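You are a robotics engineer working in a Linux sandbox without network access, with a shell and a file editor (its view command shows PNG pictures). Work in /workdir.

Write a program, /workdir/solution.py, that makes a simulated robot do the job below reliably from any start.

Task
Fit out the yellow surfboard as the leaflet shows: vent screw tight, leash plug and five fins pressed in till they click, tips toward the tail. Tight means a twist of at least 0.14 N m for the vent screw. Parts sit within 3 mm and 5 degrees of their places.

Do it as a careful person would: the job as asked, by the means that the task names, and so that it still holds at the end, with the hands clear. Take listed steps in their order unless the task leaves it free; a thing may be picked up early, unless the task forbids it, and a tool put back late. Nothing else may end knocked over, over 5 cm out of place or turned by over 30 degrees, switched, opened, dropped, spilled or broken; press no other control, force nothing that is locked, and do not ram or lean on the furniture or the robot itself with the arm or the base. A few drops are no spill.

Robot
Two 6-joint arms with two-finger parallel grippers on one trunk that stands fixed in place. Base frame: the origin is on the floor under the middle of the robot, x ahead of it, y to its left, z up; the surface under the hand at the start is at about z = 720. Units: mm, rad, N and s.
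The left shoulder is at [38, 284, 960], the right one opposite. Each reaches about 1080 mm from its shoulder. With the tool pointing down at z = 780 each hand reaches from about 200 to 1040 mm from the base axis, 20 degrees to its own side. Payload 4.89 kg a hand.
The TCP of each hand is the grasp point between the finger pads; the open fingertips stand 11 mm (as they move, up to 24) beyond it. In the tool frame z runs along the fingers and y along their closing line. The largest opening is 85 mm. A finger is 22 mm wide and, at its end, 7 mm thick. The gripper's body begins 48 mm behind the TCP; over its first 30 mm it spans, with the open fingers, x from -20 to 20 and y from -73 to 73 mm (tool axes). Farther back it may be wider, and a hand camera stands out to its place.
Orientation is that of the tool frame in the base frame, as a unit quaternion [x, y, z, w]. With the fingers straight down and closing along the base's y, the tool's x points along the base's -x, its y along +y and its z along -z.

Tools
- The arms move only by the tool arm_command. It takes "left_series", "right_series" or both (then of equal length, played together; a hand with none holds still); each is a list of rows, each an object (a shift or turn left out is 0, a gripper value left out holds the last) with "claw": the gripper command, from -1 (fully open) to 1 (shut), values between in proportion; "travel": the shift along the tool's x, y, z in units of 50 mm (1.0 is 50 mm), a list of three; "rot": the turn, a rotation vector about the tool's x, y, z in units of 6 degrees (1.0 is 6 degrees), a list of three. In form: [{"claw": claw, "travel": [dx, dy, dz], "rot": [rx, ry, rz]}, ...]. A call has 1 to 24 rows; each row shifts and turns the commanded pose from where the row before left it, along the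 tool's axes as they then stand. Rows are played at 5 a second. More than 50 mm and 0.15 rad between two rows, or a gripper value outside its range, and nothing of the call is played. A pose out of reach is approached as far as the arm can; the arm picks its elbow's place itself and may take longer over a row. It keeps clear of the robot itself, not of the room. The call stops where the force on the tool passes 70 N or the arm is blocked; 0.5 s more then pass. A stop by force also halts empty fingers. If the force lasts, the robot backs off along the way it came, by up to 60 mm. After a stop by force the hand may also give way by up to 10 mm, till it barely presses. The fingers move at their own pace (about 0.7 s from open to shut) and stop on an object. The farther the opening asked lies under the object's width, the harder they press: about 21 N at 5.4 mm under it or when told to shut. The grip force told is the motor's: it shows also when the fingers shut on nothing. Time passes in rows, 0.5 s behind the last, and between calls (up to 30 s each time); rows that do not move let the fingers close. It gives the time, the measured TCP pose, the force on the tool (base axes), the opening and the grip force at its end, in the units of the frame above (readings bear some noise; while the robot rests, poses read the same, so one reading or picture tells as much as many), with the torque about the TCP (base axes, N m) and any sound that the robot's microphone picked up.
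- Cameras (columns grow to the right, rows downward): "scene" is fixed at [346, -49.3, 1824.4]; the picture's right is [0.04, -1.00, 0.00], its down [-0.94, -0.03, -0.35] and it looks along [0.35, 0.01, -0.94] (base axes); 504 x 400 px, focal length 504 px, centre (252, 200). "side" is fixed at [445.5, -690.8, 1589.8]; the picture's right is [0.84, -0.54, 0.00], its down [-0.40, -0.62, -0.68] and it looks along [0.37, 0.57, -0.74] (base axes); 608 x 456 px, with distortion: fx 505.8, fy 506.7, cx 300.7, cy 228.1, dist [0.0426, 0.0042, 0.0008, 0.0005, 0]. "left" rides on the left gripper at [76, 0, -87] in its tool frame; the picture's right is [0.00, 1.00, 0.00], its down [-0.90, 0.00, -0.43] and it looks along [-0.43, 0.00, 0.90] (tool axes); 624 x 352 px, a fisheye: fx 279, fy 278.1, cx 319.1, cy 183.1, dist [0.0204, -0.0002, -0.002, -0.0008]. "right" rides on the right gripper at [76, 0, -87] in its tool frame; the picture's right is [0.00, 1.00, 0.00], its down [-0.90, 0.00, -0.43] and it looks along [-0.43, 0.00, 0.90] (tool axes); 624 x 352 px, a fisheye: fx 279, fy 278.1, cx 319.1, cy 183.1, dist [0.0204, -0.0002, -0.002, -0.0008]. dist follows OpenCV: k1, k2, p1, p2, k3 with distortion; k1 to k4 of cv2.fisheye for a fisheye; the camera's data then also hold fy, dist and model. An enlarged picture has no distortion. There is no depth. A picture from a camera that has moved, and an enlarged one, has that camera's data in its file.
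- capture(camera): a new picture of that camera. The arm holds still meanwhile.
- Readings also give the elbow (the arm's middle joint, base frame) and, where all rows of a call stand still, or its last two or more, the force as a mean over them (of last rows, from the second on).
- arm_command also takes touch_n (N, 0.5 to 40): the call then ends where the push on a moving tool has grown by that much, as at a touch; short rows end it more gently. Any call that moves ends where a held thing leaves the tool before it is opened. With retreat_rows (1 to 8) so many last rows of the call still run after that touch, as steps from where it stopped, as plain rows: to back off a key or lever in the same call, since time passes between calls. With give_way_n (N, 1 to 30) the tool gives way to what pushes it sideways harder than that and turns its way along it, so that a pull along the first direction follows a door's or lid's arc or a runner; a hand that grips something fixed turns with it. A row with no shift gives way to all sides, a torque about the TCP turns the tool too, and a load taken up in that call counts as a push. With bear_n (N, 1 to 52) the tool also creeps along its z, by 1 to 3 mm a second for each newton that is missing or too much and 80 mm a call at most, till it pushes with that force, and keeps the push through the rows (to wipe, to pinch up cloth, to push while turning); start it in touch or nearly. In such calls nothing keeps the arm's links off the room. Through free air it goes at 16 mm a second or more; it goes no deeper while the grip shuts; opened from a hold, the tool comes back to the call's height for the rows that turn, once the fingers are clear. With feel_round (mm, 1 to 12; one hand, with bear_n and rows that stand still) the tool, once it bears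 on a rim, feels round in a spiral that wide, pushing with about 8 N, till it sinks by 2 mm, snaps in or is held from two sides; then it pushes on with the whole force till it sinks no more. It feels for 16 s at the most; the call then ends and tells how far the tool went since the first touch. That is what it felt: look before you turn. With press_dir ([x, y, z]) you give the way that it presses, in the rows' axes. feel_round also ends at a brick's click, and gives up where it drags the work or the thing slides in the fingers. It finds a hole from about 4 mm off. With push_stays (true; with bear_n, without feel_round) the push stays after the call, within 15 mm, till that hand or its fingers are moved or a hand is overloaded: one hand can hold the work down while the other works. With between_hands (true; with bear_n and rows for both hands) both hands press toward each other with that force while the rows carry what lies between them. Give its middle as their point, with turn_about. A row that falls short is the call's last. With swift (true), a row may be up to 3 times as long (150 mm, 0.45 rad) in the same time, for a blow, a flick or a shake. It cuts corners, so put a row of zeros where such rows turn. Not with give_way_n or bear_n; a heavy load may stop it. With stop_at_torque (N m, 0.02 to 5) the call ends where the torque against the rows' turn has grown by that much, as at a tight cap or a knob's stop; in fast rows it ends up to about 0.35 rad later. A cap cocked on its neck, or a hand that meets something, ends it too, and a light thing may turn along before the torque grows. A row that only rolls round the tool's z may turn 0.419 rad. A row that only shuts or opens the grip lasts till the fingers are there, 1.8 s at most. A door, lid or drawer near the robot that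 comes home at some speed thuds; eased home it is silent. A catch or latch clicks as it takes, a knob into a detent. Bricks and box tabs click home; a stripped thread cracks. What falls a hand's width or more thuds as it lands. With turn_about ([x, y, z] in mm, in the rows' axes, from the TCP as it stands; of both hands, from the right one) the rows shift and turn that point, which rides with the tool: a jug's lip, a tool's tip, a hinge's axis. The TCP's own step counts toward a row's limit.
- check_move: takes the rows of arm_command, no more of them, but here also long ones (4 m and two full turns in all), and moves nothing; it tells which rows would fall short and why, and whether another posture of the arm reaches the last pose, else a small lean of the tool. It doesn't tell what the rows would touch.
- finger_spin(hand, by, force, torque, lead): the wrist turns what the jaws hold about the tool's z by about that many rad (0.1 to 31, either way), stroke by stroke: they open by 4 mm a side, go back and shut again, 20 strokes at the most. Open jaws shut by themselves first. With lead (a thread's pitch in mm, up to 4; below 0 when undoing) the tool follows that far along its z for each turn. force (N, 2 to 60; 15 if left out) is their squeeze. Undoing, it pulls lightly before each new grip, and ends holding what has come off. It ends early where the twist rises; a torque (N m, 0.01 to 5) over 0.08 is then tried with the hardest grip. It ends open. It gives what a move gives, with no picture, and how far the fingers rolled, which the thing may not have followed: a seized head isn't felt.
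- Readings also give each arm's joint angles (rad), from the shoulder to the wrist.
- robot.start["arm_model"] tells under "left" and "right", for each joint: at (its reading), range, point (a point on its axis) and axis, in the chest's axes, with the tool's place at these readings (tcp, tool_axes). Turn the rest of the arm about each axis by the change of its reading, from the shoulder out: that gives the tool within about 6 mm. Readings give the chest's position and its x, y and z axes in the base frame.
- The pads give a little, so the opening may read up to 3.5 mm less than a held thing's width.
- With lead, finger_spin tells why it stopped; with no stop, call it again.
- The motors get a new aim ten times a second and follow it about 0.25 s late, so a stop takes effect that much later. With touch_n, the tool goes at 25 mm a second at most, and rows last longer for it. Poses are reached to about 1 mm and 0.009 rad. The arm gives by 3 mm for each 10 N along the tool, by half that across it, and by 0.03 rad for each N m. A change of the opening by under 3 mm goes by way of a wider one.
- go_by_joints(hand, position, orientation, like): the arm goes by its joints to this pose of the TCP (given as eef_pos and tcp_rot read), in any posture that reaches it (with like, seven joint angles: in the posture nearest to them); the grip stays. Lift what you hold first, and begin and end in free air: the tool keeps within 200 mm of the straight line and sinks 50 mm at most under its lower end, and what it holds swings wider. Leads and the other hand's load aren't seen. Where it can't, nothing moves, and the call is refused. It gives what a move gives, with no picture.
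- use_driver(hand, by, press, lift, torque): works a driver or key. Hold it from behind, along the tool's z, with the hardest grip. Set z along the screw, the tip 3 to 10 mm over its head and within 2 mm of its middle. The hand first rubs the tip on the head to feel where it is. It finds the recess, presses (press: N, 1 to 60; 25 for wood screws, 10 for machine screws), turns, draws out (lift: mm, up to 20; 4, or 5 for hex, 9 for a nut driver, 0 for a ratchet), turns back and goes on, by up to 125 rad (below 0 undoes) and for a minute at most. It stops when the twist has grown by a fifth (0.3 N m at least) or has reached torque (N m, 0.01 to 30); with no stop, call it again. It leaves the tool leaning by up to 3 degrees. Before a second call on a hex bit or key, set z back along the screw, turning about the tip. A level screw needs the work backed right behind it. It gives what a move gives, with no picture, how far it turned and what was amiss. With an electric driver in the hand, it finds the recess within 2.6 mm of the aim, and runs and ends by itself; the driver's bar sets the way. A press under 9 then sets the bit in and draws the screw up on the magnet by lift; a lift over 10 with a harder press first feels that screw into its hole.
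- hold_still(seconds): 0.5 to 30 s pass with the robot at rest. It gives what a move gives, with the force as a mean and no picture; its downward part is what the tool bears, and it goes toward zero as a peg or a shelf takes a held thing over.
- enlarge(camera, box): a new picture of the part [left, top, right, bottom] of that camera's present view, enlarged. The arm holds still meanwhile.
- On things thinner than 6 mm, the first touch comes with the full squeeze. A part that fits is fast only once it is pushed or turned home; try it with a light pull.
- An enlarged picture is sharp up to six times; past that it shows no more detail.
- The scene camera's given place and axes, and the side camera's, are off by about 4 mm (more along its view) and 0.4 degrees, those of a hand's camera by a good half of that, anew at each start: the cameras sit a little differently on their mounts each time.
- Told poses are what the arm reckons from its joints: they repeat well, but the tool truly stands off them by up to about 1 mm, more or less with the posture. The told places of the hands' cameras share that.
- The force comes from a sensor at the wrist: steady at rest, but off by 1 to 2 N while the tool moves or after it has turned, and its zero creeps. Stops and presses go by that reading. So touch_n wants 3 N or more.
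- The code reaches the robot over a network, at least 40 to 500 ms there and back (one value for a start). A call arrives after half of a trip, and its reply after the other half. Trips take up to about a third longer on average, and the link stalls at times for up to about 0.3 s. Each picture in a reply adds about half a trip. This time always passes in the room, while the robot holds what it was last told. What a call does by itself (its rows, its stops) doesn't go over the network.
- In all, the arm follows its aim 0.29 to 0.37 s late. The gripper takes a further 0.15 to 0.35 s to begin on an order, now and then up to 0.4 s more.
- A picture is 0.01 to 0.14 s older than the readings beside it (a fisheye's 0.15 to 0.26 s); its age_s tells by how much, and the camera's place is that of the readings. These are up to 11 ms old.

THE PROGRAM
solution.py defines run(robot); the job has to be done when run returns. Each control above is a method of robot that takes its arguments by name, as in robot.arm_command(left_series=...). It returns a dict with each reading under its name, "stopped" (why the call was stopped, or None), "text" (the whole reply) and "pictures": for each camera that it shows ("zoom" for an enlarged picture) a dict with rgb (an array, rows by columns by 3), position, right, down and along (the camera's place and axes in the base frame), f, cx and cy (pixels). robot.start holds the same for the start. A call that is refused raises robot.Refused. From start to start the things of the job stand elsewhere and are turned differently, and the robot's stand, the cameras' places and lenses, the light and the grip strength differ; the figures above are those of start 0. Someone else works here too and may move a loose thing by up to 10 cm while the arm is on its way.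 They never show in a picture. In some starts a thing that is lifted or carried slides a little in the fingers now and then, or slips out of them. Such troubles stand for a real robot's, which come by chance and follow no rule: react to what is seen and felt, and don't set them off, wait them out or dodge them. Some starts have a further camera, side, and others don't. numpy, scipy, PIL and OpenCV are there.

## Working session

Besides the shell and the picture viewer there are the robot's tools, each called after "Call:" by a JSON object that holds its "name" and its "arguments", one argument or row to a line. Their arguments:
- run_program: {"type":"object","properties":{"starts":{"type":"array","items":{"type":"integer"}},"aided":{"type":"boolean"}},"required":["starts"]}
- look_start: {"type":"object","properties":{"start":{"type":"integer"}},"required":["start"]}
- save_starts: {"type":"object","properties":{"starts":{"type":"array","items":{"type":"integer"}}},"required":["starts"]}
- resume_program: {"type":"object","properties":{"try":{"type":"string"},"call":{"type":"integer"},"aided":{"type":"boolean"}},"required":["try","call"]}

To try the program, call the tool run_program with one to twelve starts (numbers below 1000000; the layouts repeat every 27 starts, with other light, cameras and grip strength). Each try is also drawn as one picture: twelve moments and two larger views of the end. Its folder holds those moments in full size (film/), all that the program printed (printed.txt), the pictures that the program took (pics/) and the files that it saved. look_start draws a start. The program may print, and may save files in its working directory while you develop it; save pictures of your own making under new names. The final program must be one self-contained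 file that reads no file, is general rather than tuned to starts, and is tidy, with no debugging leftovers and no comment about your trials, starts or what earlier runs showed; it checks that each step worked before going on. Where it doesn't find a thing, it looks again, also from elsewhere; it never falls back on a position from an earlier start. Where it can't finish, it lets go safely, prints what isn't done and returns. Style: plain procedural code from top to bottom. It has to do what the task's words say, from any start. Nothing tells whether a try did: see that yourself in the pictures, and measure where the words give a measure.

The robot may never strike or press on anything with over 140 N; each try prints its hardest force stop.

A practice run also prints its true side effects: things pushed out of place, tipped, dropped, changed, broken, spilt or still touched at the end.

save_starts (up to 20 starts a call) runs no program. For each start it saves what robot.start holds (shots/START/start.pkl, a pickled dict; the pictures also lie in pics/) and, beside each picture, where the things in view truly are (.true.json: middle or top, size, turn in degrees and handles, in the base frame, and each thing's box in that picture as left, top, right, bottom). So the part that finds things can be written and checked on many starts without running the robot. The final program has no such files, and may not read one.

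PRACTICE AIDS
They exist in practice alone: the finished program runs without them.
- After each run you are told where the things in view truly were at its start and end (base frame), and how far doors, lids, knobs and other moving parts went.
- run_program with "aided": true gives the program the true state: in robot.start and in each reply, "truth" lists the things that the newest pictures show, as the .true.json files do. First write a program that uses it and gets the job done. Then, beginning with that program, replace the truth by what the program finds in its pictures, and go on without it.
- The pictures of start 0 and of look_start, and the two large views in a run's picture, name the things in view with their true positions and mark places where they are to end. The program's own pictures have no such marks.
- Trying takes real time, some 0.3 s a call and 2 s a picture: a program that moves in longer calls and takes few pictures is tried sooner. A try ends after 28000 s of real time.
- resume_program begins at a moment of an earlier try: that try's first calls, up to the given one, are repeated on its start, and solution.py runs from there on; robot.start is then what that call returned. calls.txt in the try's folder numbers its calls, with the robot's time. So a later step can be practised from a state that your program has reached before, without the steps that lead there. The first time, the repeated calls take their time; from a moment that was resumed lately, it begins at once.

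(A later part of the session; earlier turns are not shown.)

```bash
cd /workdir/dev; cat p3_fit.py p4_move.py
```

```text
# ---------------------------------------------------------------- fitting shapes to pictures

PLAIN = 0.8
TINTS = {"vent screw": [1.5, -1, -0.5], "leash plug": [0, 0, 0], "small fin": [-1.3, 1.3, 0], "medium fin": [1.3, -1.3, 0],
         "large fin": [-0.7, 0, 0.7]}


def ramp(values, low, high):
    return np.clip((values - low) / (high - low), 0, 1)


def log_colours(view):
    return np.log(cv2.GaussianBlur(view["rgb"].astype(np.float32), (0, 0), 0.8) + 5)


def evidence(view, kind):
    """A picture that is about 1 on things of this colour and 0 beside them; for pale things, their brightness."""
    logs = log_colours(view)
    red, blue = logs[..., 0] - logs[..., 1], logs[..., 2] - logs[..., 1]
    orange, yellow = ramp(-blue / np.maximum(red, 0.1), 0.6, 0.9), ramp(-blue - 2.4 * red, 0, 0.15)
    return np.float32({"board": ramp(-blue, 0.45, 0.75) * yellow,
                       "holder": ramp(red, 0.12, 0.24) * ramp(-blue, 0.2, 0.4) * (1 - yellow),
                       "vent screw": ramp(red, 0.27, 0.62) * orange,
                       "small fin": ramp(-red, 0, 0.3) * ramp(-blue, 0, 0.25),
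                       "medium fin": ramp(red, 0.35, 0.75) * (1 - orange),
                       "large fin": ramp(blue - red, 0.15, 0.55) * ramp(blue, 0, 0.2)}.get(kind, 2 * logs.min(axis=2)))


def contrast(view, kind):
    """Three layers in which any edge shows, and a fourth that is higher on this thing than beside it."""
    logs = log_colours(view)
    if kind == "socket":
        yellow = np.exp(logs) @ [1, 1, -2]
        return np.float32(np.dstack([0 * logs, -yellow / max(np.percentile(yellow, 90), 40)]))
    return np.float32(np.dstack([logs * (1.45 if kind == "leash plug" else PLAIN), logs @ TINTS[kind]]))


def sample(image, pixels):
    pixels = np.float32(pixels)
    flat = pixels.reshape(len(pixels), -1, 2)
    values = cv2.remap(image, flat[..., 0], flat[..., 1], cv2.INTER_LINEAR, borderMode=cv2.BORDER_REPLICATE)
    return values.reshape(pixels.shape[:-1] + image.shape[2:])


def pixel_size(view, point):
    return np.linalg.norm(point - view["pose"][:3, 3]) / view["f"]


def in_picture(view, pixels, border=4):
    height, width = view["rgb"].shape[:2]
    inside = (pixels > border).all(-1) & (pixels < [width - 1 - border, height - 1 - border]).all(-1)
    if view.get("model") == "fisheye":
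        inside &= np.linalg.norm(pixels - [view["cx"], view["cy"]], axis=-1) < 1.05 * view["f"]
    return inside


def draw_pieces(view, pieces, pose, mask):
    for piece in pieces:
        corners = np.clip(project(view, apply(pose, piece)), -3000, 3000)
        cv2.fillConvexPoly(mask, cv2.convexHull(np.int32(np.round(corners * 8))), 1, shift=3)
    return mask


def blank(view):
    return np.zeros(view["rgb"].shape[:2], np.uint8)


def draw_balls(view, balls, mask, margin=1.5):
    ahead = balls[(balls[:, :3] - view["pose"][:3, 3]) @ view["pose"][:3, 2] > balls[:, 3] + 10]
    pixels = project(view, ahead[:, :3])
    rims = project(view, ahead[:, :3] + (ahead[:, 3:] + margin) * view["pose"][:3, 0])
    for pixel, radius in zip(np.clip(pixels, -3000, 3000), np.linalg.norm(rims - pixels, axis=1)):
        cv2.circle(mask, (int(pixel[0]), int(pixel[1])), int(min(radius, 2000)) + 1, 1, -1)
    return mask


def aimed(view, kind, pieces=None, hidden=None, covers=()):
    """A view together with the thing looked for in it, which cannot show in the hidden mask or under the covers."""
    return dict(view, kind=kind, pieces=SHAPES[kind] if pieces is None else pieces, contrast=contrast(view, kind),
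                hidden=blank(view) if hidden is None else hidden, covers=covers)


def tops():
    """The deck and the holder's top, each as its pose and its outline."""
    return [(world["board"], BOARD_OUTLINE), (world["holder"], plate(*HOLDER_SIZE, 0))]


def under(covers, eye, points):
    """Which points these flat, convex covers hide from the eye."""
    hidden = np.zeros(len(points), bool)
    for pose, corners in covers:
        local, local_eye = apply(inverse(pose), points), apply(inverse(pose), eye)
        crossing = local + (local_eye - local) * local[:, 2:] / np.minimum(local[:, 2:] - local_eye[2], -1)
        inward = np.cross(Z, np.roll(corners, -1, 0) - corners)
        hidden |= (local[:, 2] < -1.5) & (crossing @ inward.T > (corners * inward).sum(1)).all(1)
    return hidden


def outline(view, pose, spacing):
    """Points on a thing's outline, in its own frame, and the outward directions there in the picture."""
    gap_px = max(2.0, spacing / pixel_size(view, pose[:3, 3]))
    points, normals = [], []
    for piece in view["pieces"]:
        pixels = project(view, apply(pose, piece))
        hull = cv2.convexHull(np.float32(pixels), returnPoints=False)[:, 0]
        hull = np.append(hull, hull[0])
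        sides = np.diff(pixels[hull], axis=0)
        run = np.append(0, np.cumsum(np.linalg.norm(sides, axis=1)))
        at = np.arange(0.5, min(max(run[-1] / gap_px, 1), 500)) * gap_px
        points.append(np.stack([np.interp(at, run, piece[hull, k]) for k in range(3)], 1))
        normals.append(unit(sides[np.searchsorted(run[:-1], at) - 1][:, ::-1] * [1, -1]))
    points, normals = np.vstack(points), np.vstack(normals)
    beyond = project(view, apply(pose, points)) + 2.5 * normals
    free = sample(draw_pieces(view, view["pieces"], pose, blank(view)), beyond) == 0
    return points[free], normals[free]


def crease(view, pose, spacing):
    """The rim on whichever end of a round part faces the camera."""
    eye = apply(inverse(pose), view["pose"][:3, 3])
    radius, z = RIMS[view["kind"]][int(eye[2] < 0)]
    points = ring(radius, z, int(2 * np.pi * radius / spacing))
    if abs(unit(eye)[2]) < 0.25:
        points = points[:0]
    tangents = project(view, apply(pose, points + 0.02 * np.cross(Z, points))) - project(view, apply(pose, points))
    return points, unit(tangents[:, ::-1] * [1, -1])


def edges_of(view, pose, spacing=2.0):
    """The points of a thing's edges that this view can show, their normals, and which of them lie on the outline."""
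    points, normals = outline(view, pose, spacing)
    count = len(points)
    if view["kind"] in ROUNDS:
        points, normals = (np.vstack(pair) for pair in zip((points, normals), crease(view, pose, spacing)))
    places, shown = apply(pose, points), np.zeros(0, bool)
    if len(points):
        pixels = project(view, places)
        shown = in_picture(view, pixels) & (sample(view["hidden"], pixels) == 0) & ~under(view["covers"], view["pose"][:3, 3], places)
    return points[shown], normals[shown], np.flatnonzero(shown) < count


def telling(view, pose):
    """How much a view counts: little where it sees a fin edge-on."""
    return 0.1 + abs(unit(view["pose"][:3, 3] - pose[:3, 3]) @ pose[:3, 1]) if view["kind"] in FINS else 1.0


def strength(drop, outer):
    """How much like an edge a drop in the contrast layers is; on the outline the thing's own tint has to drop too."""
    return np.linalg.norm(drop[..., :3], axis=-1) + outer * drop[..., 3]


def match_edges(view, pose, reach):
    """Looks across the outline for the real edge. Gives points, normals, the pixels found, and which count."""
    points, normals, outer = edges_of(view, pose)
    if not len(points):
        return points, normals, normals, np.zeros(0, bool)
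    reach_px = max(1.5, reach / pixel_size(view, pose[:3, 3]))
    offsets = np.arange(-np.ceil(reach_px) - 2, np.ceil(reach_px) + 2.1, 0.5)
    pixels = project(view, apply(pose, points))
    across = pixels[:, None] + offsets[:, None] * normals[:, None]
    along = normals[:, None, ::-1] * [1, -1]
    profile = sum(sample(view["contrast"], across + k * along) for k in (-1.5, 0, 1.5)) / 3
    drop = strength(profile[:, :-6] - profile[:, 6:], outer[:, None])
    offsets = offsets[3:-3]
    peak = np.zeros_like(drop)
    peak[:, 1:-1] = drop[:, 1:-1] * ((drop[:, 1:-1] >= drop[:, :-2]) & (drop[:, 1:-1] > drop[:, 2:]))
    best = np.clip((np.minimum(peak, 0.5) * (1 - 0.6 * (offsets / offsets[-1]) ** 2)).argmax(1), 1, len(offsets) - 2)
    index = np.arange(len(points))
    before, top, after = (drop[index, best + k] for k in (-1, 0, 1))
    found = offsets[best] + np.clip(0.25 * (before - after) / np.minimum(before - 2 * top + after, -1e-4), -0.5, 0.5)
    return points, normals, pixels + found[:, None] * normals, peak[index, best] > 0.11


def misfit(view, pose, match):
    """Distances in mm from the outline to the edges that were found."""
    points, normals, found, good = match
    return ((project(view, apply(pose, points[good])) - found[good]) * normals[good]).sum(1) * pixel_size(view, pose[:3, 3])


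def support(views, pose):
    """The share of the outline in view that has an edge right under it."""
    hits, count = 0, 0
    for view in views:
        tolerance = max(0.6, 1.2 * pixel_size(view, pose[:3, 3]))
        match = match_edges(view, pose, 1.5 * tolerance)
        hits += telling(view, pose) * np.sum(np.abs(misfit(view, pose, match)) < tolerance)
        count += telling(view, pose) * (len(match[0]) + 3)
    return hits / count


def robust_steps(errors, step, noise):
    """Gauss-Newton steps that make the errors small, discount outliers and keep the step itself near unit size."""
    for _ in range(3):
        now = errors(step)
        slope = np.array([(errors(step + probe) - now) / 1e-3 for probe in 1e-3 * np.eye(len(step))])
        weight = 0.3 / (noise ** 2 + now ** 2)
        step = step - np.linalg.solve((slope * weight) @ slope.T + np.eye(len(step)), slope @ (weight * now) + step)
    return step


def refine(views, pose, freedom, reach, axes=None):
    """Draws a pose onto the edges. freedom tells how far it may be off along and about the axes (mm, degrees)."""
    def moved(step):
        return nudged(axes, step * scale) @ within

    def errors(step):
        now = moved(step)
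        return np.concatenate([misfit(view, now, match) for view, match in zip(views, matches)])

    axes = pose if axes is None else axes
    within, scale = inverse(axes) @ pose, np.array(freedom, float) * np.repeat([1, np.pi / 180], 3)
    step = np.zeros(6)
    for reach_now in np.geomspace(reach, 0.7, 6):
        matches = [match_edges(view, moved(step), reach_now) for view in views]
        step = robust_steps(errors, step, max(0.3, reach_now / 3))
    return moved(step)


def best_fit(views, guesses, freedom, reach, axes=None, enough=1.0):
    """The share of the outline that the best of the refined guesses explains, and that pose."""
    best = 0.0, None
    for guess in guesses:
        pose = refine(views, guess, freedom, reach, axes)
        best = max(best, (support(views, pose), pose), key=lambda fit: fit[0])
        if best[0] > enough:
            break
    return best


def scan(views, poses, shifts, grain):
    """Scores the outline of each pose under all these shifts. Gives each pose at its best shift, the best first."""
    slopes = []
    for view in views:
        blur = max(1.0, 1.5 * grain / pixel_size(view, poses[0][:3, 3]))
        soft = cv2.GaussianBlur(view["contrast"], (0, 0), blur)
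        slopes.append([np.float32(np.gradient(soft, axis=axis) * 2.5 * blur) for axis in (1, 0)])
    results = []
    for pose in poses:
        total, count = np.zeros(len(shifts)), 0
        for view, (by_column, by_row) in zip(views, slopes):
            points, normals, outer = edges_of(view, pose, 4 * grain)
            if len(points):
                moves = project(view, shifts + pose[:3, 3]) - project(view, pose[:3, 3])
                pixels = project(view, apply(pose, points)) + moves[:, None]
                du, dv = sample(by_column, pixels), sample(by_row, pixels)
                across = du * normals[:, :1] + dv * normals[:, 1:]
                along = dv * normals[:, :1] - du * normals[:, 1:]
                total += telling(view, pose) * np.clip((strength(-across, outer) - np.linalg.norm(along, axis=-1)) / 0.35, 0, 1).sum(1)
                count += telling(view, pose) * len(points)
        results.append((total.max() / max(count, 10), shifted(pose, shifts[total.argmax()])))
    return [pose for _, pose in sorted(results, key=lambda result: -result[0])]


def bar_angle(view, pose):
    """By how many degrees the bar in the plug's cup is turned from the pose's x axis."""
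    xs, ys = np.meshgrid(np.arange(-8, 8.1, 0.2), np.arange(-8, 8.1, 0.2))
    cup = sample(np.float32(view["rgb"]).mean(2), project(view, apply(pose, np.stack([xs, ys, 7 + 0 * xs], -1))))
    by_y, by_x = np.gradient(cv2.GaussianBlur(cup, (0, 0), 1.5))
    slopes = (by_x + 1j * by_y)[np.hypot(xs, ys) < 6]
    return np.degrees(np.angle(-np.sum(slopes ** 2))) / 2


# ---------------------------------------------------------------- keeping clear of things

SPOKES = unit([spoke for spoke in product((-1, 0, 1), repeat=3) if any(spoke)])


def solid(*corner_sets):
    """A convex body, as planes that touch it from all sides and a ball round it."""
    corners = np.vstack(corner_sets)
    normals = np.vstack([np.unique(ConvexHull(corners).equations[:, :3].round(2), axis=0), SPOKES])
    normals, centre = unit(normals), (corners.min(0) + corners.max(0)) / 2
    return normals, (corners @ normals.T).max(0), centre, np.linalg.norm(corners - centre, axis=1).max()


def make_solids(kind):
    if kind in ROUNDS:
        return [solid(piece) for piece in SHAPES[kind]]
    return [solid(*SHAPES[kind][first:last]) for first, last in ((0, 1), (1, 4), (4, 8), (8, 12))]


def make_filling(kind):
    """Balls that stand in for a part while it is carried."""
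    if kind in ROUNDS:
        radius, height, shank, length = ROUNDS[kind]
        rims = [ring(radius - 4, 4, 10), ring(radius - 4, height - 4, 10), ring(shank - 4, 4 - length, 6)]
        return np.column_stack([np.vstack(rims), np.full(26, 4.0)])
    tab, height = FINS[kind]
    bars = [bar([4 - tab / 2, 0, 4 - TAB_DEPTH], [tab / 2 - 4, 0, 4 - TAB_DEPTH], 4, 2.5)]
    for z in np.linspace(4, height - 2, 8):
        front, rear = blade_edges(kind, z)
        bars.append(bar([min(front + 4, rear - 4), 0, z], [rear - 4, 0, z], 4, 3))
    return np.vstack(bars)


SOLIDS = {kind: make_solids(kind) for kind in SHAPES}
SOLIDS["board"] = [solid(BOARD_OUTLINE, BOARD_OUTLINE + (TABLE_Z - DECK_Z) * Z), solid(*STRAP, *(piece + 10 * Z for piece in STRAP))]
SOLIDS["holder"] = [solid(plate(*HOLDER_SIZE, 0), plate(*HOLDER_SIZE, TABLE_Z - HOLDER_TOP))]
SOLIDS["leaflet"] = [solid(sheet([-8, 305], [-220, 220]) - 8 * X, [[200, -220, 0], [200, 220, 0]])]
FILLINGS = {kind: make_filling(kind) for kind in SHAPES}


def things(but=None):
    """Name and pose of all that stands on the table, as far as it is known."""
    fixed = [(name, world[name]) for name in ("board", "holder", "leaflet") if world.get(name) is not None]
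    return fixed + [(part["kind"], part["pose"]) for part in world["parts"] if part["pose"] is not None and part is not but]


def clearance(balls, among, least=60.0):
    """The smallest distance of the balls from the table and from these things, up to a limit."""
    least = min(least, (balls[:, 2] - balls[:, 3]).min() - TABLE_Z)
    for name, pose in among:
        local = (balls[:, :3] - pose[:3, 3]) @ pose[:3, :3]
        for normals, offsets, centre, radius in SOLIDS[name]:
            near = ((local - centre) ** 2).sum(1) < (balls[:, 3] + radius + max(least, 0)) ** 2
            if near.any():
                least = min(least, ((local[near] @ normals.T - offsets).max(1) - balls[near, 3]).min())
    return least


def between(balls, others):
    return (cdist(balls[:, :3], others[:, :3]) - balls[:, 3:] - others[:, 3]).min()


def body(hand, pose, width, load=None):
    """Balls of the arm, the hand and its load (kind, pose in the hand); None where the arm cannot take the pose."""
    joints = joints_for(hand, pose)
    if joints is None:
        return None
    balls, corners = placed(pose, hand_balls(round(width))), arm_frames(hand, joints)[1]
    if between(balls, bar(corners[2], corners[3], 50)) < 30:
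        return None
    return np.vstack([balls, arm_balls(corners)] + ([placed(pose @ load[1], FILLINGS[load[0]])] if load else []))


def load_of(hand):
    part = world["holds"][hand]
    return (part["kind"], inverse(part["grip"]["pose"])) if part else None


def held_pose(hand):
    return tool_pose(hand) @ load_of(hand)[1]


def body_now(hand, with_load=True):
    balls = [hand_now(hand), arm_balls(arm_frames(hand, arm_joints(hand))[1])]
    if with_load and load_of(hand):
        balls.append(placed(held_pose(hand), FILLINGS[load_of(hand)[0]]))
    return np.vstack(balls)


def room(hand, pose, width, among, load=None, other=None):
    """How much room the arm has in this pose among these things and the other arm's balls."""
    balls = body(hand, pose, width, load)
    if balls is None:
        return -np.inf
    return clearance(balls, among, 60.0 if other is None else min(60.0, between(balls, other)))


# ---------------------------------------------------------------- moving

def pointing_down(position, camera_azimuth):
    return frame(position, -Z, np.cross(-Z, heading(camera_azimuth)))


LEVERS = np.array([800, 700, 550, 300, 250, 90])  # about how far the hand moves for one rad of each joint
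PARKED = {hand: pointing_down([480, 560 * SIDE[hand], 1050], 180) for hand in HANDS}


def exits(hand, pose):
    """The pose itself, and places to which the hand may draw back from it before it swings away."""
    inward = unit((arm_base(hand) - pose[:3, 3]) * [1, 1, 0])
    ways = (0 * Z, 35 * Z, 70 * Z, -70 * pose[:3, 2], 120 * Z, 100 * Z + 70 * inward, 200 * Z + 50 * inward,
            240 * Z + 180 * inward)
    return [shifted(pose, way) for way in ways]


def detours(hand, start, goal):
    """Endless postures round about the straight swing between two postures, with the tool in front of the robot."""
    draw = np.random.default_rng(0)
    while True:
        joints = start + draw.uniform() * (goal - start) + draw.normal(size=6) * [0.35, 0.3, 0.4, 0.6, 0.5, 0.8]
        pose = arm_frames(hand, joints)[0]
        x, y, z = pose[:3, 3]
        if np.all((joints > JOINT_LOW) & (joints < JOINT_HIGH)) and 330 < x < 1100 and abs(y) < 750 and z < 1350:
            yield pose


def shortest_way(lengths, first, last, passable, patience):
    """The stops on the shortest way whose legs are passable, or None. first and last: the cost to begin or end at each stop."""
    to_go = last
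    for _ in range(3):
        to_go = np.minimum(last, (lengths + to_go).min(1))
    queue, reached = sorted((first[k] + to_go[k], first[k], [k]) for k in np.flatnonzero(first + to_go < np.inf)), set()
    while queue and patience:
        _, cost, way = heappop(queue)
        if way[-1] in reached:
            continue
        patience -= 1
        if len(way) == 1 or passable(*way[-2:]):
            if last[way[-1]] < np.inf:
                return way
            reached.add(way[-1])
            for k in np.flatnonzero(lengths[way[-1]] + to_go < np.inf):
                heappush(queue, (cost + lengths[way[-1], k] + to_go[k], cost + lengths[way[-1], k], way + [k]))
    return None


def route(hand, goal, width):
    """A clear path for the hand from where it is to the goal, or None."""
    among, load, other = things(), load_of(hand), body_now(OTHER[hand])
    start, step = commanded[hand], 32 if load else 44

    def free(poses, needed):
        return all(room(hand, pose, width, among, load, other) >= needed for pose in poses)

    def ways_out(end):
        here = room(hand, end, width, among, load, other)
        return [out for out in exits(hand, end) if free([out], margin) and free(line(end, out, 15), min(margin, here) - 2)]

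    def passable(one, another):
        swing = postures[another] - postures[one]
        count = int(np.abs(swing) @ LEVERS / min(step, 2 * margin)) + 2
        shares = sorted(np.arange(1, count) / count, key=lambda share: (round(share * count) % 4, abs(share - 0.5)))
        return free((arm_frames(hand, postures[one] + share * swing)[0] for share in shares), margin)

    def leg(one, another):
        return line(one, another, step) + [another] if apart(one, another)[0] > 1 else []

    for margin, extra in product((18, 9) if load else (30, 15, 6), (0, 60)):
        outs, intos = ways_out(start), ways_out(goal)
        if not outs or not intos:
            continue
        spare = islice(detours(hand, joints_for(hand, outs[0]), joints_for(hand, intos[0])), 12 * extra)
        poses = outs + intos + list(islice((pose for pose in spare if free([pose], margin + 10)), extra))
        postures = np.array([joints_for(hand, pose) for pose in poses])
        first, last = np.full((2, len(poses)), np.inf)
        first[:len(outs)] = [apart(start, out)[0] for out in outs]
        last[len(outs):len(outs + intos)] = [apart(goal, into)[0] for into in intos]
        way = shortest_way(300 * cdist(postures, postures, "chebyshev") + 30, first, last, passable, 1000)
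        if way:
            swings = [joint_line(hand, postures[one], postures[another], step) + [poses[another]] for one, another in zip(way, way[1:])]
            return leg(start, poses[way[0]]) + sum(swings, []) + leg(poses[way[-1]], goal)
    return None


def check_hold(hand):
    """Raises Trouble if the part that the hand held has left it."""
    part = world["holds"][hand]
    if part and gap(hand) < 1.5:
        world["holds"][hand] = None
        part.update(pose=None, sure=False, near=tool_pose(hand)[:3, 3])
        raise Trouble(f"the {part['kind']} left the fingers")


def move(robot, hand, path, width=None, **options):
    """Moves one hand. Gives True if a touch that was asked for ended the move; other stops are Trouble."""
    stopped = follow(robot, {hand: path}, None if width is None else {hand: width}, **options)
    for each in HANDS:
        check_hold(each)
    if stopped and not options:
        raise Trouble(f"the {hand} hand was stopped: {stopped}")
    return bool(stopped)


def glide(robot, hand, goal, step=20.0, width=None):
    """Moves straight through free air."""
    move(robot, hand, line(commanded[hand], goal, step) + [goal], width)
    arrive(robot, hand)


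def arrive(robot, hand):
    """Brings the commanded pose in line with the measured one; a hand that is held up stops pushing."""
    shift, twist = difference(commanded[hand], tool_pose(hand))
    if np.linalg.norm(shift) > 8:
        if np.linalg.norm(force(hand)) > 10:
            move(robot, hand, line(commanded[hand], tool_pose(hand), 20))
        raise Trouble(f"the {hand} hand fell short")
    commanded[hand] = make_pose(commanded[hand][:3, 3] + 0.6 * shift,
                                Rotation.from_rotvec(0.6 * twist).as_matrix() @ commanded[hand][:3, :3])


def travel(robot, hand, goal, width=None):
    """Takes the hand to a pose along a clear path; the other arm makes way if it has to."""
    if width is not None and width < gap(hand) - 3:
        set_fingers(robot, hand, width)
    widest, other = max(gap(hand), width or 0), OTHER[hand]
    there = body(hand, goal, widest, load_of(hand))
    if there is None:
        raise Trouble(f"the {hand} hand cannot get there")
    yields = not world["holds"][other] and not parked(other) and goal is not PARKED[hand]
    path = None if between(there, body_now(other)) < (25 if yields else 3) else route(hand, goal, widest)
    if path is None and yields:
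        park(robot, other)
        path = route(hand, goal, widest)
    if path is None:
        raise Trouble(f"no clear way for the {hand} hand")
    move(robot, hand, path, width)
    arrive(robot, hand)


def parked(hand):
    return apart(tool_pose(hand), PARKED[hand])[0] < 10


def park(robot, hand):
    if not parked(hand):
        travel(robot, hand, PARKED[hand])
```

```bash
cd /workdir/dev; cat p5_find.py p6_locate.py
```

```text
# ---------------------------------------------------------------- finding the board, the holder and the leaflet

GRAIN = 5.0
PLAN = np.stack(np.meshgrid(np.arange(420, 1220, GRAIN), np.arange(-560, 640, GRAIN), [0.0]), -1)[:, :, 0]
LOOKOUTS = [("right", 640, -220), ("left", 640, 180), ("right", 800, -200), ("left", 800, 120), ("right", 700, 0)]


def overviews(robot, near=(0, 0)):
    """Pictures of the whole table, from one place after another; the hands begin near this point."""
    for hand in HANDS:
        park(robot, hand)
    for camera in world["lens"]:
        if camera not in HANDS:
            yield capture(robot, camera)
    for hand, x, y in sorted(LOOKOUTS, key=lambda lookout: np.linalg.norm(np.subtract(lookout[1:], near[:2]))):
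        park(robot, OTHER[hand])
        travel(robot, hand, pointing_down([x, y, 1060], 180) @ turn(Y, -20), 85)
        yield capture(robot, hand)


def from_above(view, kind, z):
    """A plan of where this colour shows, if all of it lay at height z."""
    pixels = project(view, PLAN + z * Z)
    return sample(evidence(view, kind), pixels) * in_picture(view, pixels)


def stencil(outlines, degrees, rim):
    """A filter that gives 1 where the turned outlines are filled and a rim round them is empty."""
    half = int((max(np.linalg.norm(corners, axis=1).max() for corners in outlines) + 1.5 * rim) / GRAIN)
    inside = np.zeros((2 * half + 1, 2 * half + 1), np.uint8)
    for corners in outlines:
        cv2.fillConvexPoly(inside, np.int32((apply(turn(Z, degrees), corners)[:, :2] / GRAIN + half) * 8), 1, shift=3)
    around = cv2.dilate(inside, np.ones((3, 3), np.uint8), iterations=int(rim / GRAIN)) - inside
    return np.float32(inside / inside.sum() - around / around.sum())


def best_match(layers, z, needed):
    """The pose at which the layers (plan, outlines, rim, weight) match best, if they match well enough."""
    def score_at(degrees):
        scores = sum(weight * cv2.filter2D(plan, -1, stencil(outlines, degrees, rim), borderType=cv2.BORDER_CONSTANT)
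                     for plan, outlines, rim, weight in layers) / sum(layer[3] for layer in layers)
        return scores.max(), degrees, np.unravel_index(scores.argmax(), scores.shape)

    rough = max(score_at(degrees) for degrees in range(-180, 180, 6))[1]
    score, degrees, cell = max(score_at(degrees) for degrees in range(rough - 4, rough + 5))
    return shifted(turn(Z, degrees), PLAN[cell] + z * Z) if score > needed else None


def find_board(view):
    """The board, by the pattern of its dark sockets."""
    return best_match([(-from_above(view, "board", DECK_Z), FLANGES, 10, 1)], DECK_Z, 0.35)


def slot_in_holder(index):
    return make_pose([HOLDER_SLOT_X, HOLDER_SLOTS[index][1], 0])


def find_holder(view):
    """The holder, by its wood and the row of coloured fins that are still in it."""
    wood, layers = from_above(view, "holder", HOLDER_TOP), []
    for kind, (tab, height) in FINS.items():
        outlines = [apply(slot_in_holder(part["slot"]), plate(0.8 * tab, 16, 0))
                    for part in world["parts"] if part["kind"] == kind and part["slot"] is not None]
        if outlines:
            layers.append((from_above(view, kind, HOLDER_TOP + 0.3 * height), outlines, 60, 1))
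            wood = np.maximum(wood, from_above(view, kind, HOLDER_TOP))
    return best_match(layers + [(wood, [plate(*HOLDER_SIZE, 0)], 15, 3)], HOLDER_TOP, 0.45)


def find_leaflet(view):
    """The leaflet, by the pale rim of its sheet."""
    def rim(out):
        ups, acrosses = np.linspace(20, 277, 7), np.linspace(-190, 190, 11)
        return np.vstack([sheet([-out], acrosses), sheet(ups, [-210 - out, 210 + out]), sheet([297 + out], acrosses[::2])])

    places = PLAN[::2, 80::2].reshape(-1, 1, 3) + TABLE_Z * Z
    pale, best = cv2.GaussianBlur(evidence(view, "pale"), (0, 0), 1.5), (0.3, None)
    for degrees in range(-39, 40, 3):
        inner, outer = (project(view, places + apply(turn(Z, degrees), rim(out))) for out in (-9, 10))
        steps = np.clip(sample(pale, inner) - sample(pale, outer), -1, 1) * in_picture(view, inner) * in_picture(view, outer)
        scores = steps.mean(1)
        if scores.max() > best[0]:
            best = scores.max(), shifted(turn(Z, degrees), places[scores.argmax(), 0])
    return best[1]


def set_holder(pose):
    world["holder"] = pose
    for part in world["parts"]:
        if part["slot"] is not None:
            part.update(pose=pose @ slot_in_holder(part["slot"]), sure=False)


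def survey(robot):
    """Finds the large things, looking from more places until all are found."""
    for view in overviews(robot):
        for name, find in (("board", find_board), ("holder", find_holder), ("leaflet", find_leaflet)):
            if world[name] is None:
                world[name] = find(view)
        if all(world[name] is not None for name in ("board", "holder", "leaflet")):
            break
    if world["board"] is None or world["holder"] is None:
        raise Trouble("the board or the fin holder is nowhere to be seen")
    set_holder(world["holder"])
    for part in world["parts"]:
        part["near"] = world["holder"][:3, 3]


# ---------------------------------------------------------------- calibrating the cameras on the board

def fit_board(views, board, mount, mount_freedom, board_freedom, reach):
    """Fits the board's pose and the offset of the camera that took the views to the rims of the sockets."""
    def state(step):
        offset = mount + (step * scale)[:6]
        return [dict(view, pose=nudged(view["told"], offset)) for view in views], nudged(board, (step * scale)[6:]), offset

    def errors(step):
        moved, pose, _ = state(step)
        return np.concatenate([misfit(view, pose, match) for view, match in zip(moved, matches)])

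    scale = np.concatenate([mount_freedom, board_freedom]) * np.tile(np.repeat([1, np.pi / 180], 3), 2)
    step = np.zeros(12)
    for reach_now in np.geomspace(reach, 1.0, 5):
        moved, pose, _ = state(step)
        matches = [match_edges(view, pose, reach_now) for view in moved]
        step = robust_steps(errors, step, max(0.3, reach_now / 3))
    moved, pose, offset = state(step)
    return pose, offset, support(moved, pose)


def calibrate(robot, hand):
    """Looks at the sockets from four sides, to learn how the hand's camera sits and where this arm finds the board."""
    target = apply(world["board"], [-130 if hand == "left" else -80, 0, 0])
    inward = unit((arm_base(hand) - target) * [1, 1, 0])
    home = np.degrees(np.arctan2(inward[1], inward[0]))
    views = []
    for azimuth, elevation in ((-70, 65), (0, 88), (0, 45), (70, 65)):
        toward = bearing(home + azimuth, elevation)
        poses = [looking(target + 240 * toward + nearer * inward, target, heading(home + azimuth)) for nearer in range(0, 250, 30)]
        poses = [pose for pose in poses if room(hand, pose, 85, things()) > 35]
        if poses:
            travel(robot, hand, poses[0], 85)
            views.append(aimed(capture(robot, hand), "socket", FLANGES))
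    for reach in (14, 25):
        board, mount, share = fit_board(views, world["board"], np.zeros(6), [3, 3, 3, 0.4, 0.4, 0.4], [10, 10, 1, 0.02, 0.02, 2], reach)
        if len(views) >= 3 and share > 0.6:
            world["board"], world["board_by"][hand], world["mount"][hand] = board, board, mount
            return
    raise Trouble(f"the {hand} camera cannot make out the sockets")


# ---------------------------------------------------------------- finding and measuring the parts

LEANING = {"vent screw": 48, "leash plug": 60}  # tilt at which a round part rests on its head's rim and its shank


def middle(kind):
    return np.array([0, 0, 0.3 * FINS[kind][1] if kind in FINS else 3])


def extent(kind):
    return 0.62 * FINS[kind][1] + 17 if kind in FINS else 21


def surface_under(point):
    """The height of the deck, the holder or the table, whichever comes first below the point."""
    probe = np.array([[point[0], point[1], TABLE_Z + 15, 0]])
    for name, height in (("board", DECK_Z), ("holder", HOLDER_TOP)):
        if height < point[2] + 3 and clearance(probe, [(name, world[name])]) < 0:
            return height
    return TABLE_Z


def resting(kind, attitude, place):
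    """The part in this attitude, with its middle over the place and its lowest corner on it."""
    shift = place - apply(attitude, middle(kind))
    shift[2] = place[2] - apply(attitude, np.vstack(SHAPES[kind]))[:, 2].min()
    return shifted(attitude, shift)


def in_sight(eye, point, among, robot_balls):
    along = np.arange(6, np.linalg.norm(eye - point) - 30, 4)[:, None]
    ray = np.hstack([point + along * unit(eye - point), 0 * along])
    return clearance(ray, among, 1.0) > 0 and between(ray, robot_balls) > 0


def covered(view, part, centre):
    """A mask of what the hands and the other parts hide of this part, or of what could be taken for it."""
    mask, eye = blank(view), view["pose"][:3, 3]
    for hand in HANDS:
        draw_balls(view, hand_now(hand), mask)
    if part["kind"] == "large fin":
        draw_pieces(view, STRAP, world["board"], mask)
    for other in world["parts"]:
        if other is not part and other["pose"] is not None:
            toward = apply(other["pose"], middle(other["kind"])) - eye
            nearer = np.linalg.norm(toward) < np.linalg.norm(centre - eye)
            if unit(toward) @ view["pose"][:3, 2] > 0.7 and (nearer or other["kind"] == part["kind"]):
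                mask |= cv2.dilate(draw_pieces(view, SHAPES[other["kind"]], other["pose"], blank(view)), np.ones((7, 7)))
    return mask


def look_at(robot, camera, part, centre, radius):
    view = close_up(robot, camera, centre, radius)
    return aimed(view, part["kind"], None, covered(view, part, centre), tops())


def viewpoint(hand, points, part, distances, elevations, dislike):
    """The handiest pose from which the hand's camera has a free view of the points, or None."""
    target, now, options = points.mean(0), arm_joints(hand), []
    for distance, elevation, azimuth, side in product(distances, elevations, range(0, 360, 20), (0, 60, -60, 180)):
        toward = bearing(azimuth, elevation)
        pose = looking(target + distance * toward, target, apply(turn(toward, side), bearing(azimuth, elevation - 90)))
        joints = joints_for(hand, pose)
        if joints is not None and dislike(toward) < np.inf:
            cost = 0.5 * np.abs(joints - now).max() + dislike(toward) + distance / 400 + 0.2 * part["tried"][azimuth]
            options.append((cost, len(options), azimuth, pose))
    other, bare, among = body_now(OTHER[hand]), body_now(OTHER[hand], False), things(but=part)
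    for _, _, azimuth, pose in sorted(options):
        eye = apply(pose, CAMERA_IN_TOOL[:3, 3])
        if all(in_sight(eye, point, among, bare) for point in points) and room(hand, pose, 85, things(), None, other) > 40:
            part["tried"][azimuth] += 1
            return pose
    return None


def two_views(robot, part, centre, radius):
    """Close pictures of a place from two directions, by whichever hand gets there."""
    def dislike(toward):
        angles = [angle_between(toward, view["pose"][:3, 3] - centre) for view in views]
        hidden = under(tops(), centre + 250 * toward, centre + 16 * SPOKES[SPOKES[:, 2] > -0.6]).mean()
        return np.inf if angles and min(angles) < 35 else 4 * hidden + sum(abs(angle - 60) / 100 for angle in angles)

    views = []
    for hand in sorted(HANDS, key=lambda hand: np.linalg.norm(centre - arm_base(hand)) - 100 * (hand == "left")):
        if np.linalg.norm(tool_pose(OTHER[hand])[:3, 3] - centre) < 350:
            park(robot, OTHER[hand])
        while len(views) < 2:
            pose = viewpoint(hand, centre[None], part, (170 + radius, 250 + radius), (45, 60, 75), dislike)
            if pose is None:
                break
            travel(robot, hand, pose, 85)
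            views.append(look_at(robot, hand, part, centre, radius))
        if len(views) == 2:
            return views
    raise Trouble(f"no clear view of the {part['kind']}")


def candidates(view, part):
    """Places on the table, the holder or the deck where a view shows something like this part, the likeliest first."""
    kind, found = part["kind"], []
    eye, among, near = view["pose"][:3, 3], things(but=part), part["near"]
    robot_balls = np.vstack([body_now(hand) for hand in HANDS])
    image = evidence(view, kind) * (1 - draw_balls(view, robot_balls, covered(view, part, eye), 10) if kind in FINS else 1)
    image = cv2.GaussianBlur(image, (0, 0), 2.5 / pixel_size(view, near))
    for surface in (TABLE_Z, HOLDER_TOP, DECK_Z):
        places = PLAN + (surface + (18 if kind in FINS else 12)) * Z
        pixels = project(view, places)
        plan = cv2.GaussianBlur(sample(image, pixels), (0, 0), 0.25 * extent(kind) / GRAIN)
        around = np.sort([ndimage.shift(plan, way[:2] / GRAIN, order=0, mode="nearest") for way in ring(1.4 * extent(kind), 0, 12)], axis=0)
        blobs = (plan - around[-4 if kind in FINS else -2]) * in_picture(view, pixels, 8)
        for cell in np.argwhere((blobs == ndimage.maximum_filter(blobs, 7)) & (blobs > 0.1)):
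            place = places[tuple(cell)]
            if surface_under(place + 100 * Z) == surface and (kind in FINS or clearance(np.append(place, 0)[None], among) > 2
                                                              and in_sight(eye, place, among, robot_balls)):
                found.append((blobs[tuple(cell)] / (1 + np.sum((place - near) ** 2) / 400 ** 2), place))
    return [place for _, place in sorted(found, key=lambda candidate: -candidate[0])]


def round_guesses(views, kind, place):
    """Likely poses of a round part near a place: upright, upside down, leaning or lying."""
    ground = np.append(place[:2], surface_under(place))
    attitudes = [turn(Y, 0), turn(Y, 180)] + [turn(Z, azimuth) @ turn(Y, tilt)
                                              for tilt in (LEANING[kind], 90) for azimuth in range(0, 360, 15)]
    shifts = np.stack(np.meshgrid(np.arange(-21, 22, 1.5), np.arange(-21, 22, 1.5), [0]), -1).reshape(-1, 3)
    return scan(views, [resting(kind, attitude, ground) for attitude in attitudes], shifts, 1.0)[:6]


def colour_patch(view, kind, place):
    """The patch of the fin's colour that is large and near the place: its mask, its centre and its area in pixels."""
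    coloured = np.uint8(evidence(view, kind) > 0.4) & 1 - view["hidden"]
    joined = cv2.dilate(coloured, np.ones((3, 3), np.uint8), iterations=int(4 / pixel_size(view, place)))
    count, labels, stats, centres = cv2.connectedComponentsWithStats(joined)
    off = np.linalg.norm(centres - project(view, place), axis=1) * pixel_size(view, place)
    best = np.argmax(stats[:, 4] * (np.arange(count) > 0) / (40 + off) ** 2)
    return np.float32(coloured * (labels == best)), centres[best], np.sum(coloured[labels == best])


def fin_guesses(views, kind, place):
    """Likely poses of a fin in any attitude near a place: random ones, bred to cover its patches of colour."""
    def overlap(turns, centres):
        total = 0
        for view, (patch, _, pixels) in zip(views, patches):
            spots = project(view, centres[:, None] + (points - points.mean(0)) @ turns.transpose(0, 2, 1))
            filled, unknown = sample(patch, spots).mean(1), (sample(view["hidden"], spots) | ~in_picture(view, spots)).mean(1)
            shown = area * (np.abs(turns[:, :, 1] @ unit(centre - view["pose"][:3, 3])) + 0.08) / pixel_size(view, centre) ** 2
            total = total + np.minimum(filled * shown, pixels) / (np.maximum(1 - filled - 0.8 * unknown, 0) * shown + pixels)
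        return total

    patches = [colour_patch(view, kind, place) for view in views]
    views, patches = [view for view, patch in zip(views, patches) if patch[2]], [patch for patch in patches if patch[2]]
    if not views:
        return []
    places = place + np.stack(np.meshgrid(*[np.arange(-90, 91, 4.0)] * 3), -1).reshape(-1, 3)
    misses = sum(((project(view, places) - patch[1]) ** 2).sum(1) * pixel_size(view, place) ** 2 for view, patch in zip(views, patches))
    centre = places[np.argmin(misses + 0.02 * ((places - place) ** 2).sum(1))]
    points, area = fin_area(kind, 0.09 * FINS[kind][1])
    draw = np.random.default_rng(0)
    turns, centres = Rotation.random(8000, random_state=0).as_matrix(), centre + 8 * draw.normal(size=(8000, 3))
    best = np.argsort(-overlap(turns, centres))[:100]
    for spread in np.geomspace(16, 2, 14):
        steps = spread * draw.normal(size=(100, 25, 6)) * (np.arange(25) > 0)[:, None]
        turns = (Rotation.from_rotvec(steps[..., :3].reshape(-1, 3), degrees=True).as_matrix() @ turns[best].repeat(25, 0))
        centres = centres[best].repeat(25, 0) + 0.5 * steps[..., 3:].reshape(-1, 3)
        scores = overlap(turns, centres)
        best = scores.reshape(100, 25).argmax(1) + 25 * np.arange(100)
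    guesses = []
    for index in best[np.argsort(-scores[best])]:
        pose = make_pose(centres[index], turns[index]) @ make_pose(-points.mean(0))
        if all(apart(pose, guess)[1] > 12 for guess in guesses):
            guesses.append(pose)
    return guesses[:8]


def laid_flat(kind, pose):
    """A fin's pose, tipped by the shortest way until it lies flat on what is under it."""
    centre = apply(pose, middle(kind))
    attitude = frame((0, 0, 0), pose[:3, 2] * [1, 1, 0] + 1e-3 * X, np.copysign(1, pose[2, 1]) * Z)
    return resting(kind, attitude, np.append(centre[:2], surface_under(centre)))


def measure(views, part, place):
    """The pose of a part near a place that fits the views best, and the share of its outline that they bear out."""
    kind, before = part["kind"], [] if part["pose"] is None else [part["pose"]]
    if kind in FINS:
        propped = best_fit(views, before + fin_guesses(views, kind, place), [15] * 6, 8, enough=0.8)
        guesses = [] if propped[1] is None else [laid_flat(kind, propped[1])]
    else:
        guesses = round_guesses(views, kind, place)
        propped = best_fit(views, before + guesses, [4, 4, 4, 20, 20, 0], 4)
    settled = best_fit(views, guesses, [4, 4, 2, 0.3, 0.3, 12], 3, make_pose(place))
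    return propped if propped[0] > settled[0] + (0.05 if kind in FINS else 0.15) else settled


def examine(robot, part, place, doubt):
    """Looks closely at a place, and once more if a fin shows there but poorly. If the part is there, notes its pose and gives True."""
    kind = part["kind"]
    views = two_views(robot, part, place, extent(kind) + doubt)
    share, pose = measure(views, part, place)
    if kind in FINS and 0.25 < share < 0.8:
        place = apply(pose, middle(kind))
        more = two_views(robot, part, place, extent(kind) + 30)
        share, pose = max((share, pose), measure(more, part, place), measure(views + more, part, place), key=lambda fit: fit[0])
    if share > 0.6:
        part.update(pose=pose if kind in FINS else levelled(pose), sure=True)
    return share > 0.6


def levelled(pose):
    """A round part's pose, turned about its axis so that its y axis lies level."""
    return frame(pose[:3, 3], pose[:3, 2], np.cross(Z, pose[:3, 2]) + 1e-3 * Y)


def examine_holder(robot):
    """Measures the holder by the fins that stand in it. Gives whether they are there."""
    fins = [part for part in world["parts"] if part["slot"] is not None]
    centre = np.mean([apply(part["pose"], middle(part["kind"])) for part in fins], axis=0)
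    views = []
    for view in two_views(robot, fins[len(fins) // 2], centre + 25 * Z, 70 + 15 * len(fins)):
        for kind in {part["kind"] for part in fins}:
            blades = [apply(slot_in_holder(part["slot"]), piece) for part in fins if part["kind"] == kind
                      for piece in SHAPES[kind][1:]]
            views.append(aimed(view, kind, blades))
    guesses = [shifted(world["holder"], way) for way in (0 * X, 14 * X, -14 * X, 14 * Y, -14 * Y)]
    share, pose = best_fit(views, guesses, [15, 15, 1, 0.05, 0.05, 4], 14, enough=0.6)
    if share > 0.4:
        set_holder(pose)
        for part in fins:
            part["sure"] = True
    return share > 0.4


def locate_in_holder(robot, part):
    """Makes sure of a fin's place in the holder, which may have been moved."""
    if part["sure"] or examine_holder(robot):
        return
    for view in overviews(robot):
        holder = find_holder(view)
        if holder is not None:
            set_holder(holder)
            if examine_holder(robot):
                return
    part.update(slot=None, pose=None)
    raise Trouble(f"the {part['kind']} is not in the holder")


def locate(robot, part):
    """Finds a loose part: where it was last, or else on pictures from more and more places."""
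    tried = []
    if part["pose"] is not None:
        if part["sure"] or examine(robot, part, apply(part["pose"], middle(part["kind"])), 25):
            return
        part.update(pose=None, near=part["pose"][:3, 3])
    for view in overviews(robot, part["near"]):
        for place in candidates(view, part)[:2]:
            if all(np.linalg.norm(place - old) > 20 for old in tried):
                tried.append(place)
                if examine(robot, part, place, 60 if part["kind"] in FINS else 25):
                    return
    raise Trouble(f"the {part['kind']} is nowhere to be seen")
```

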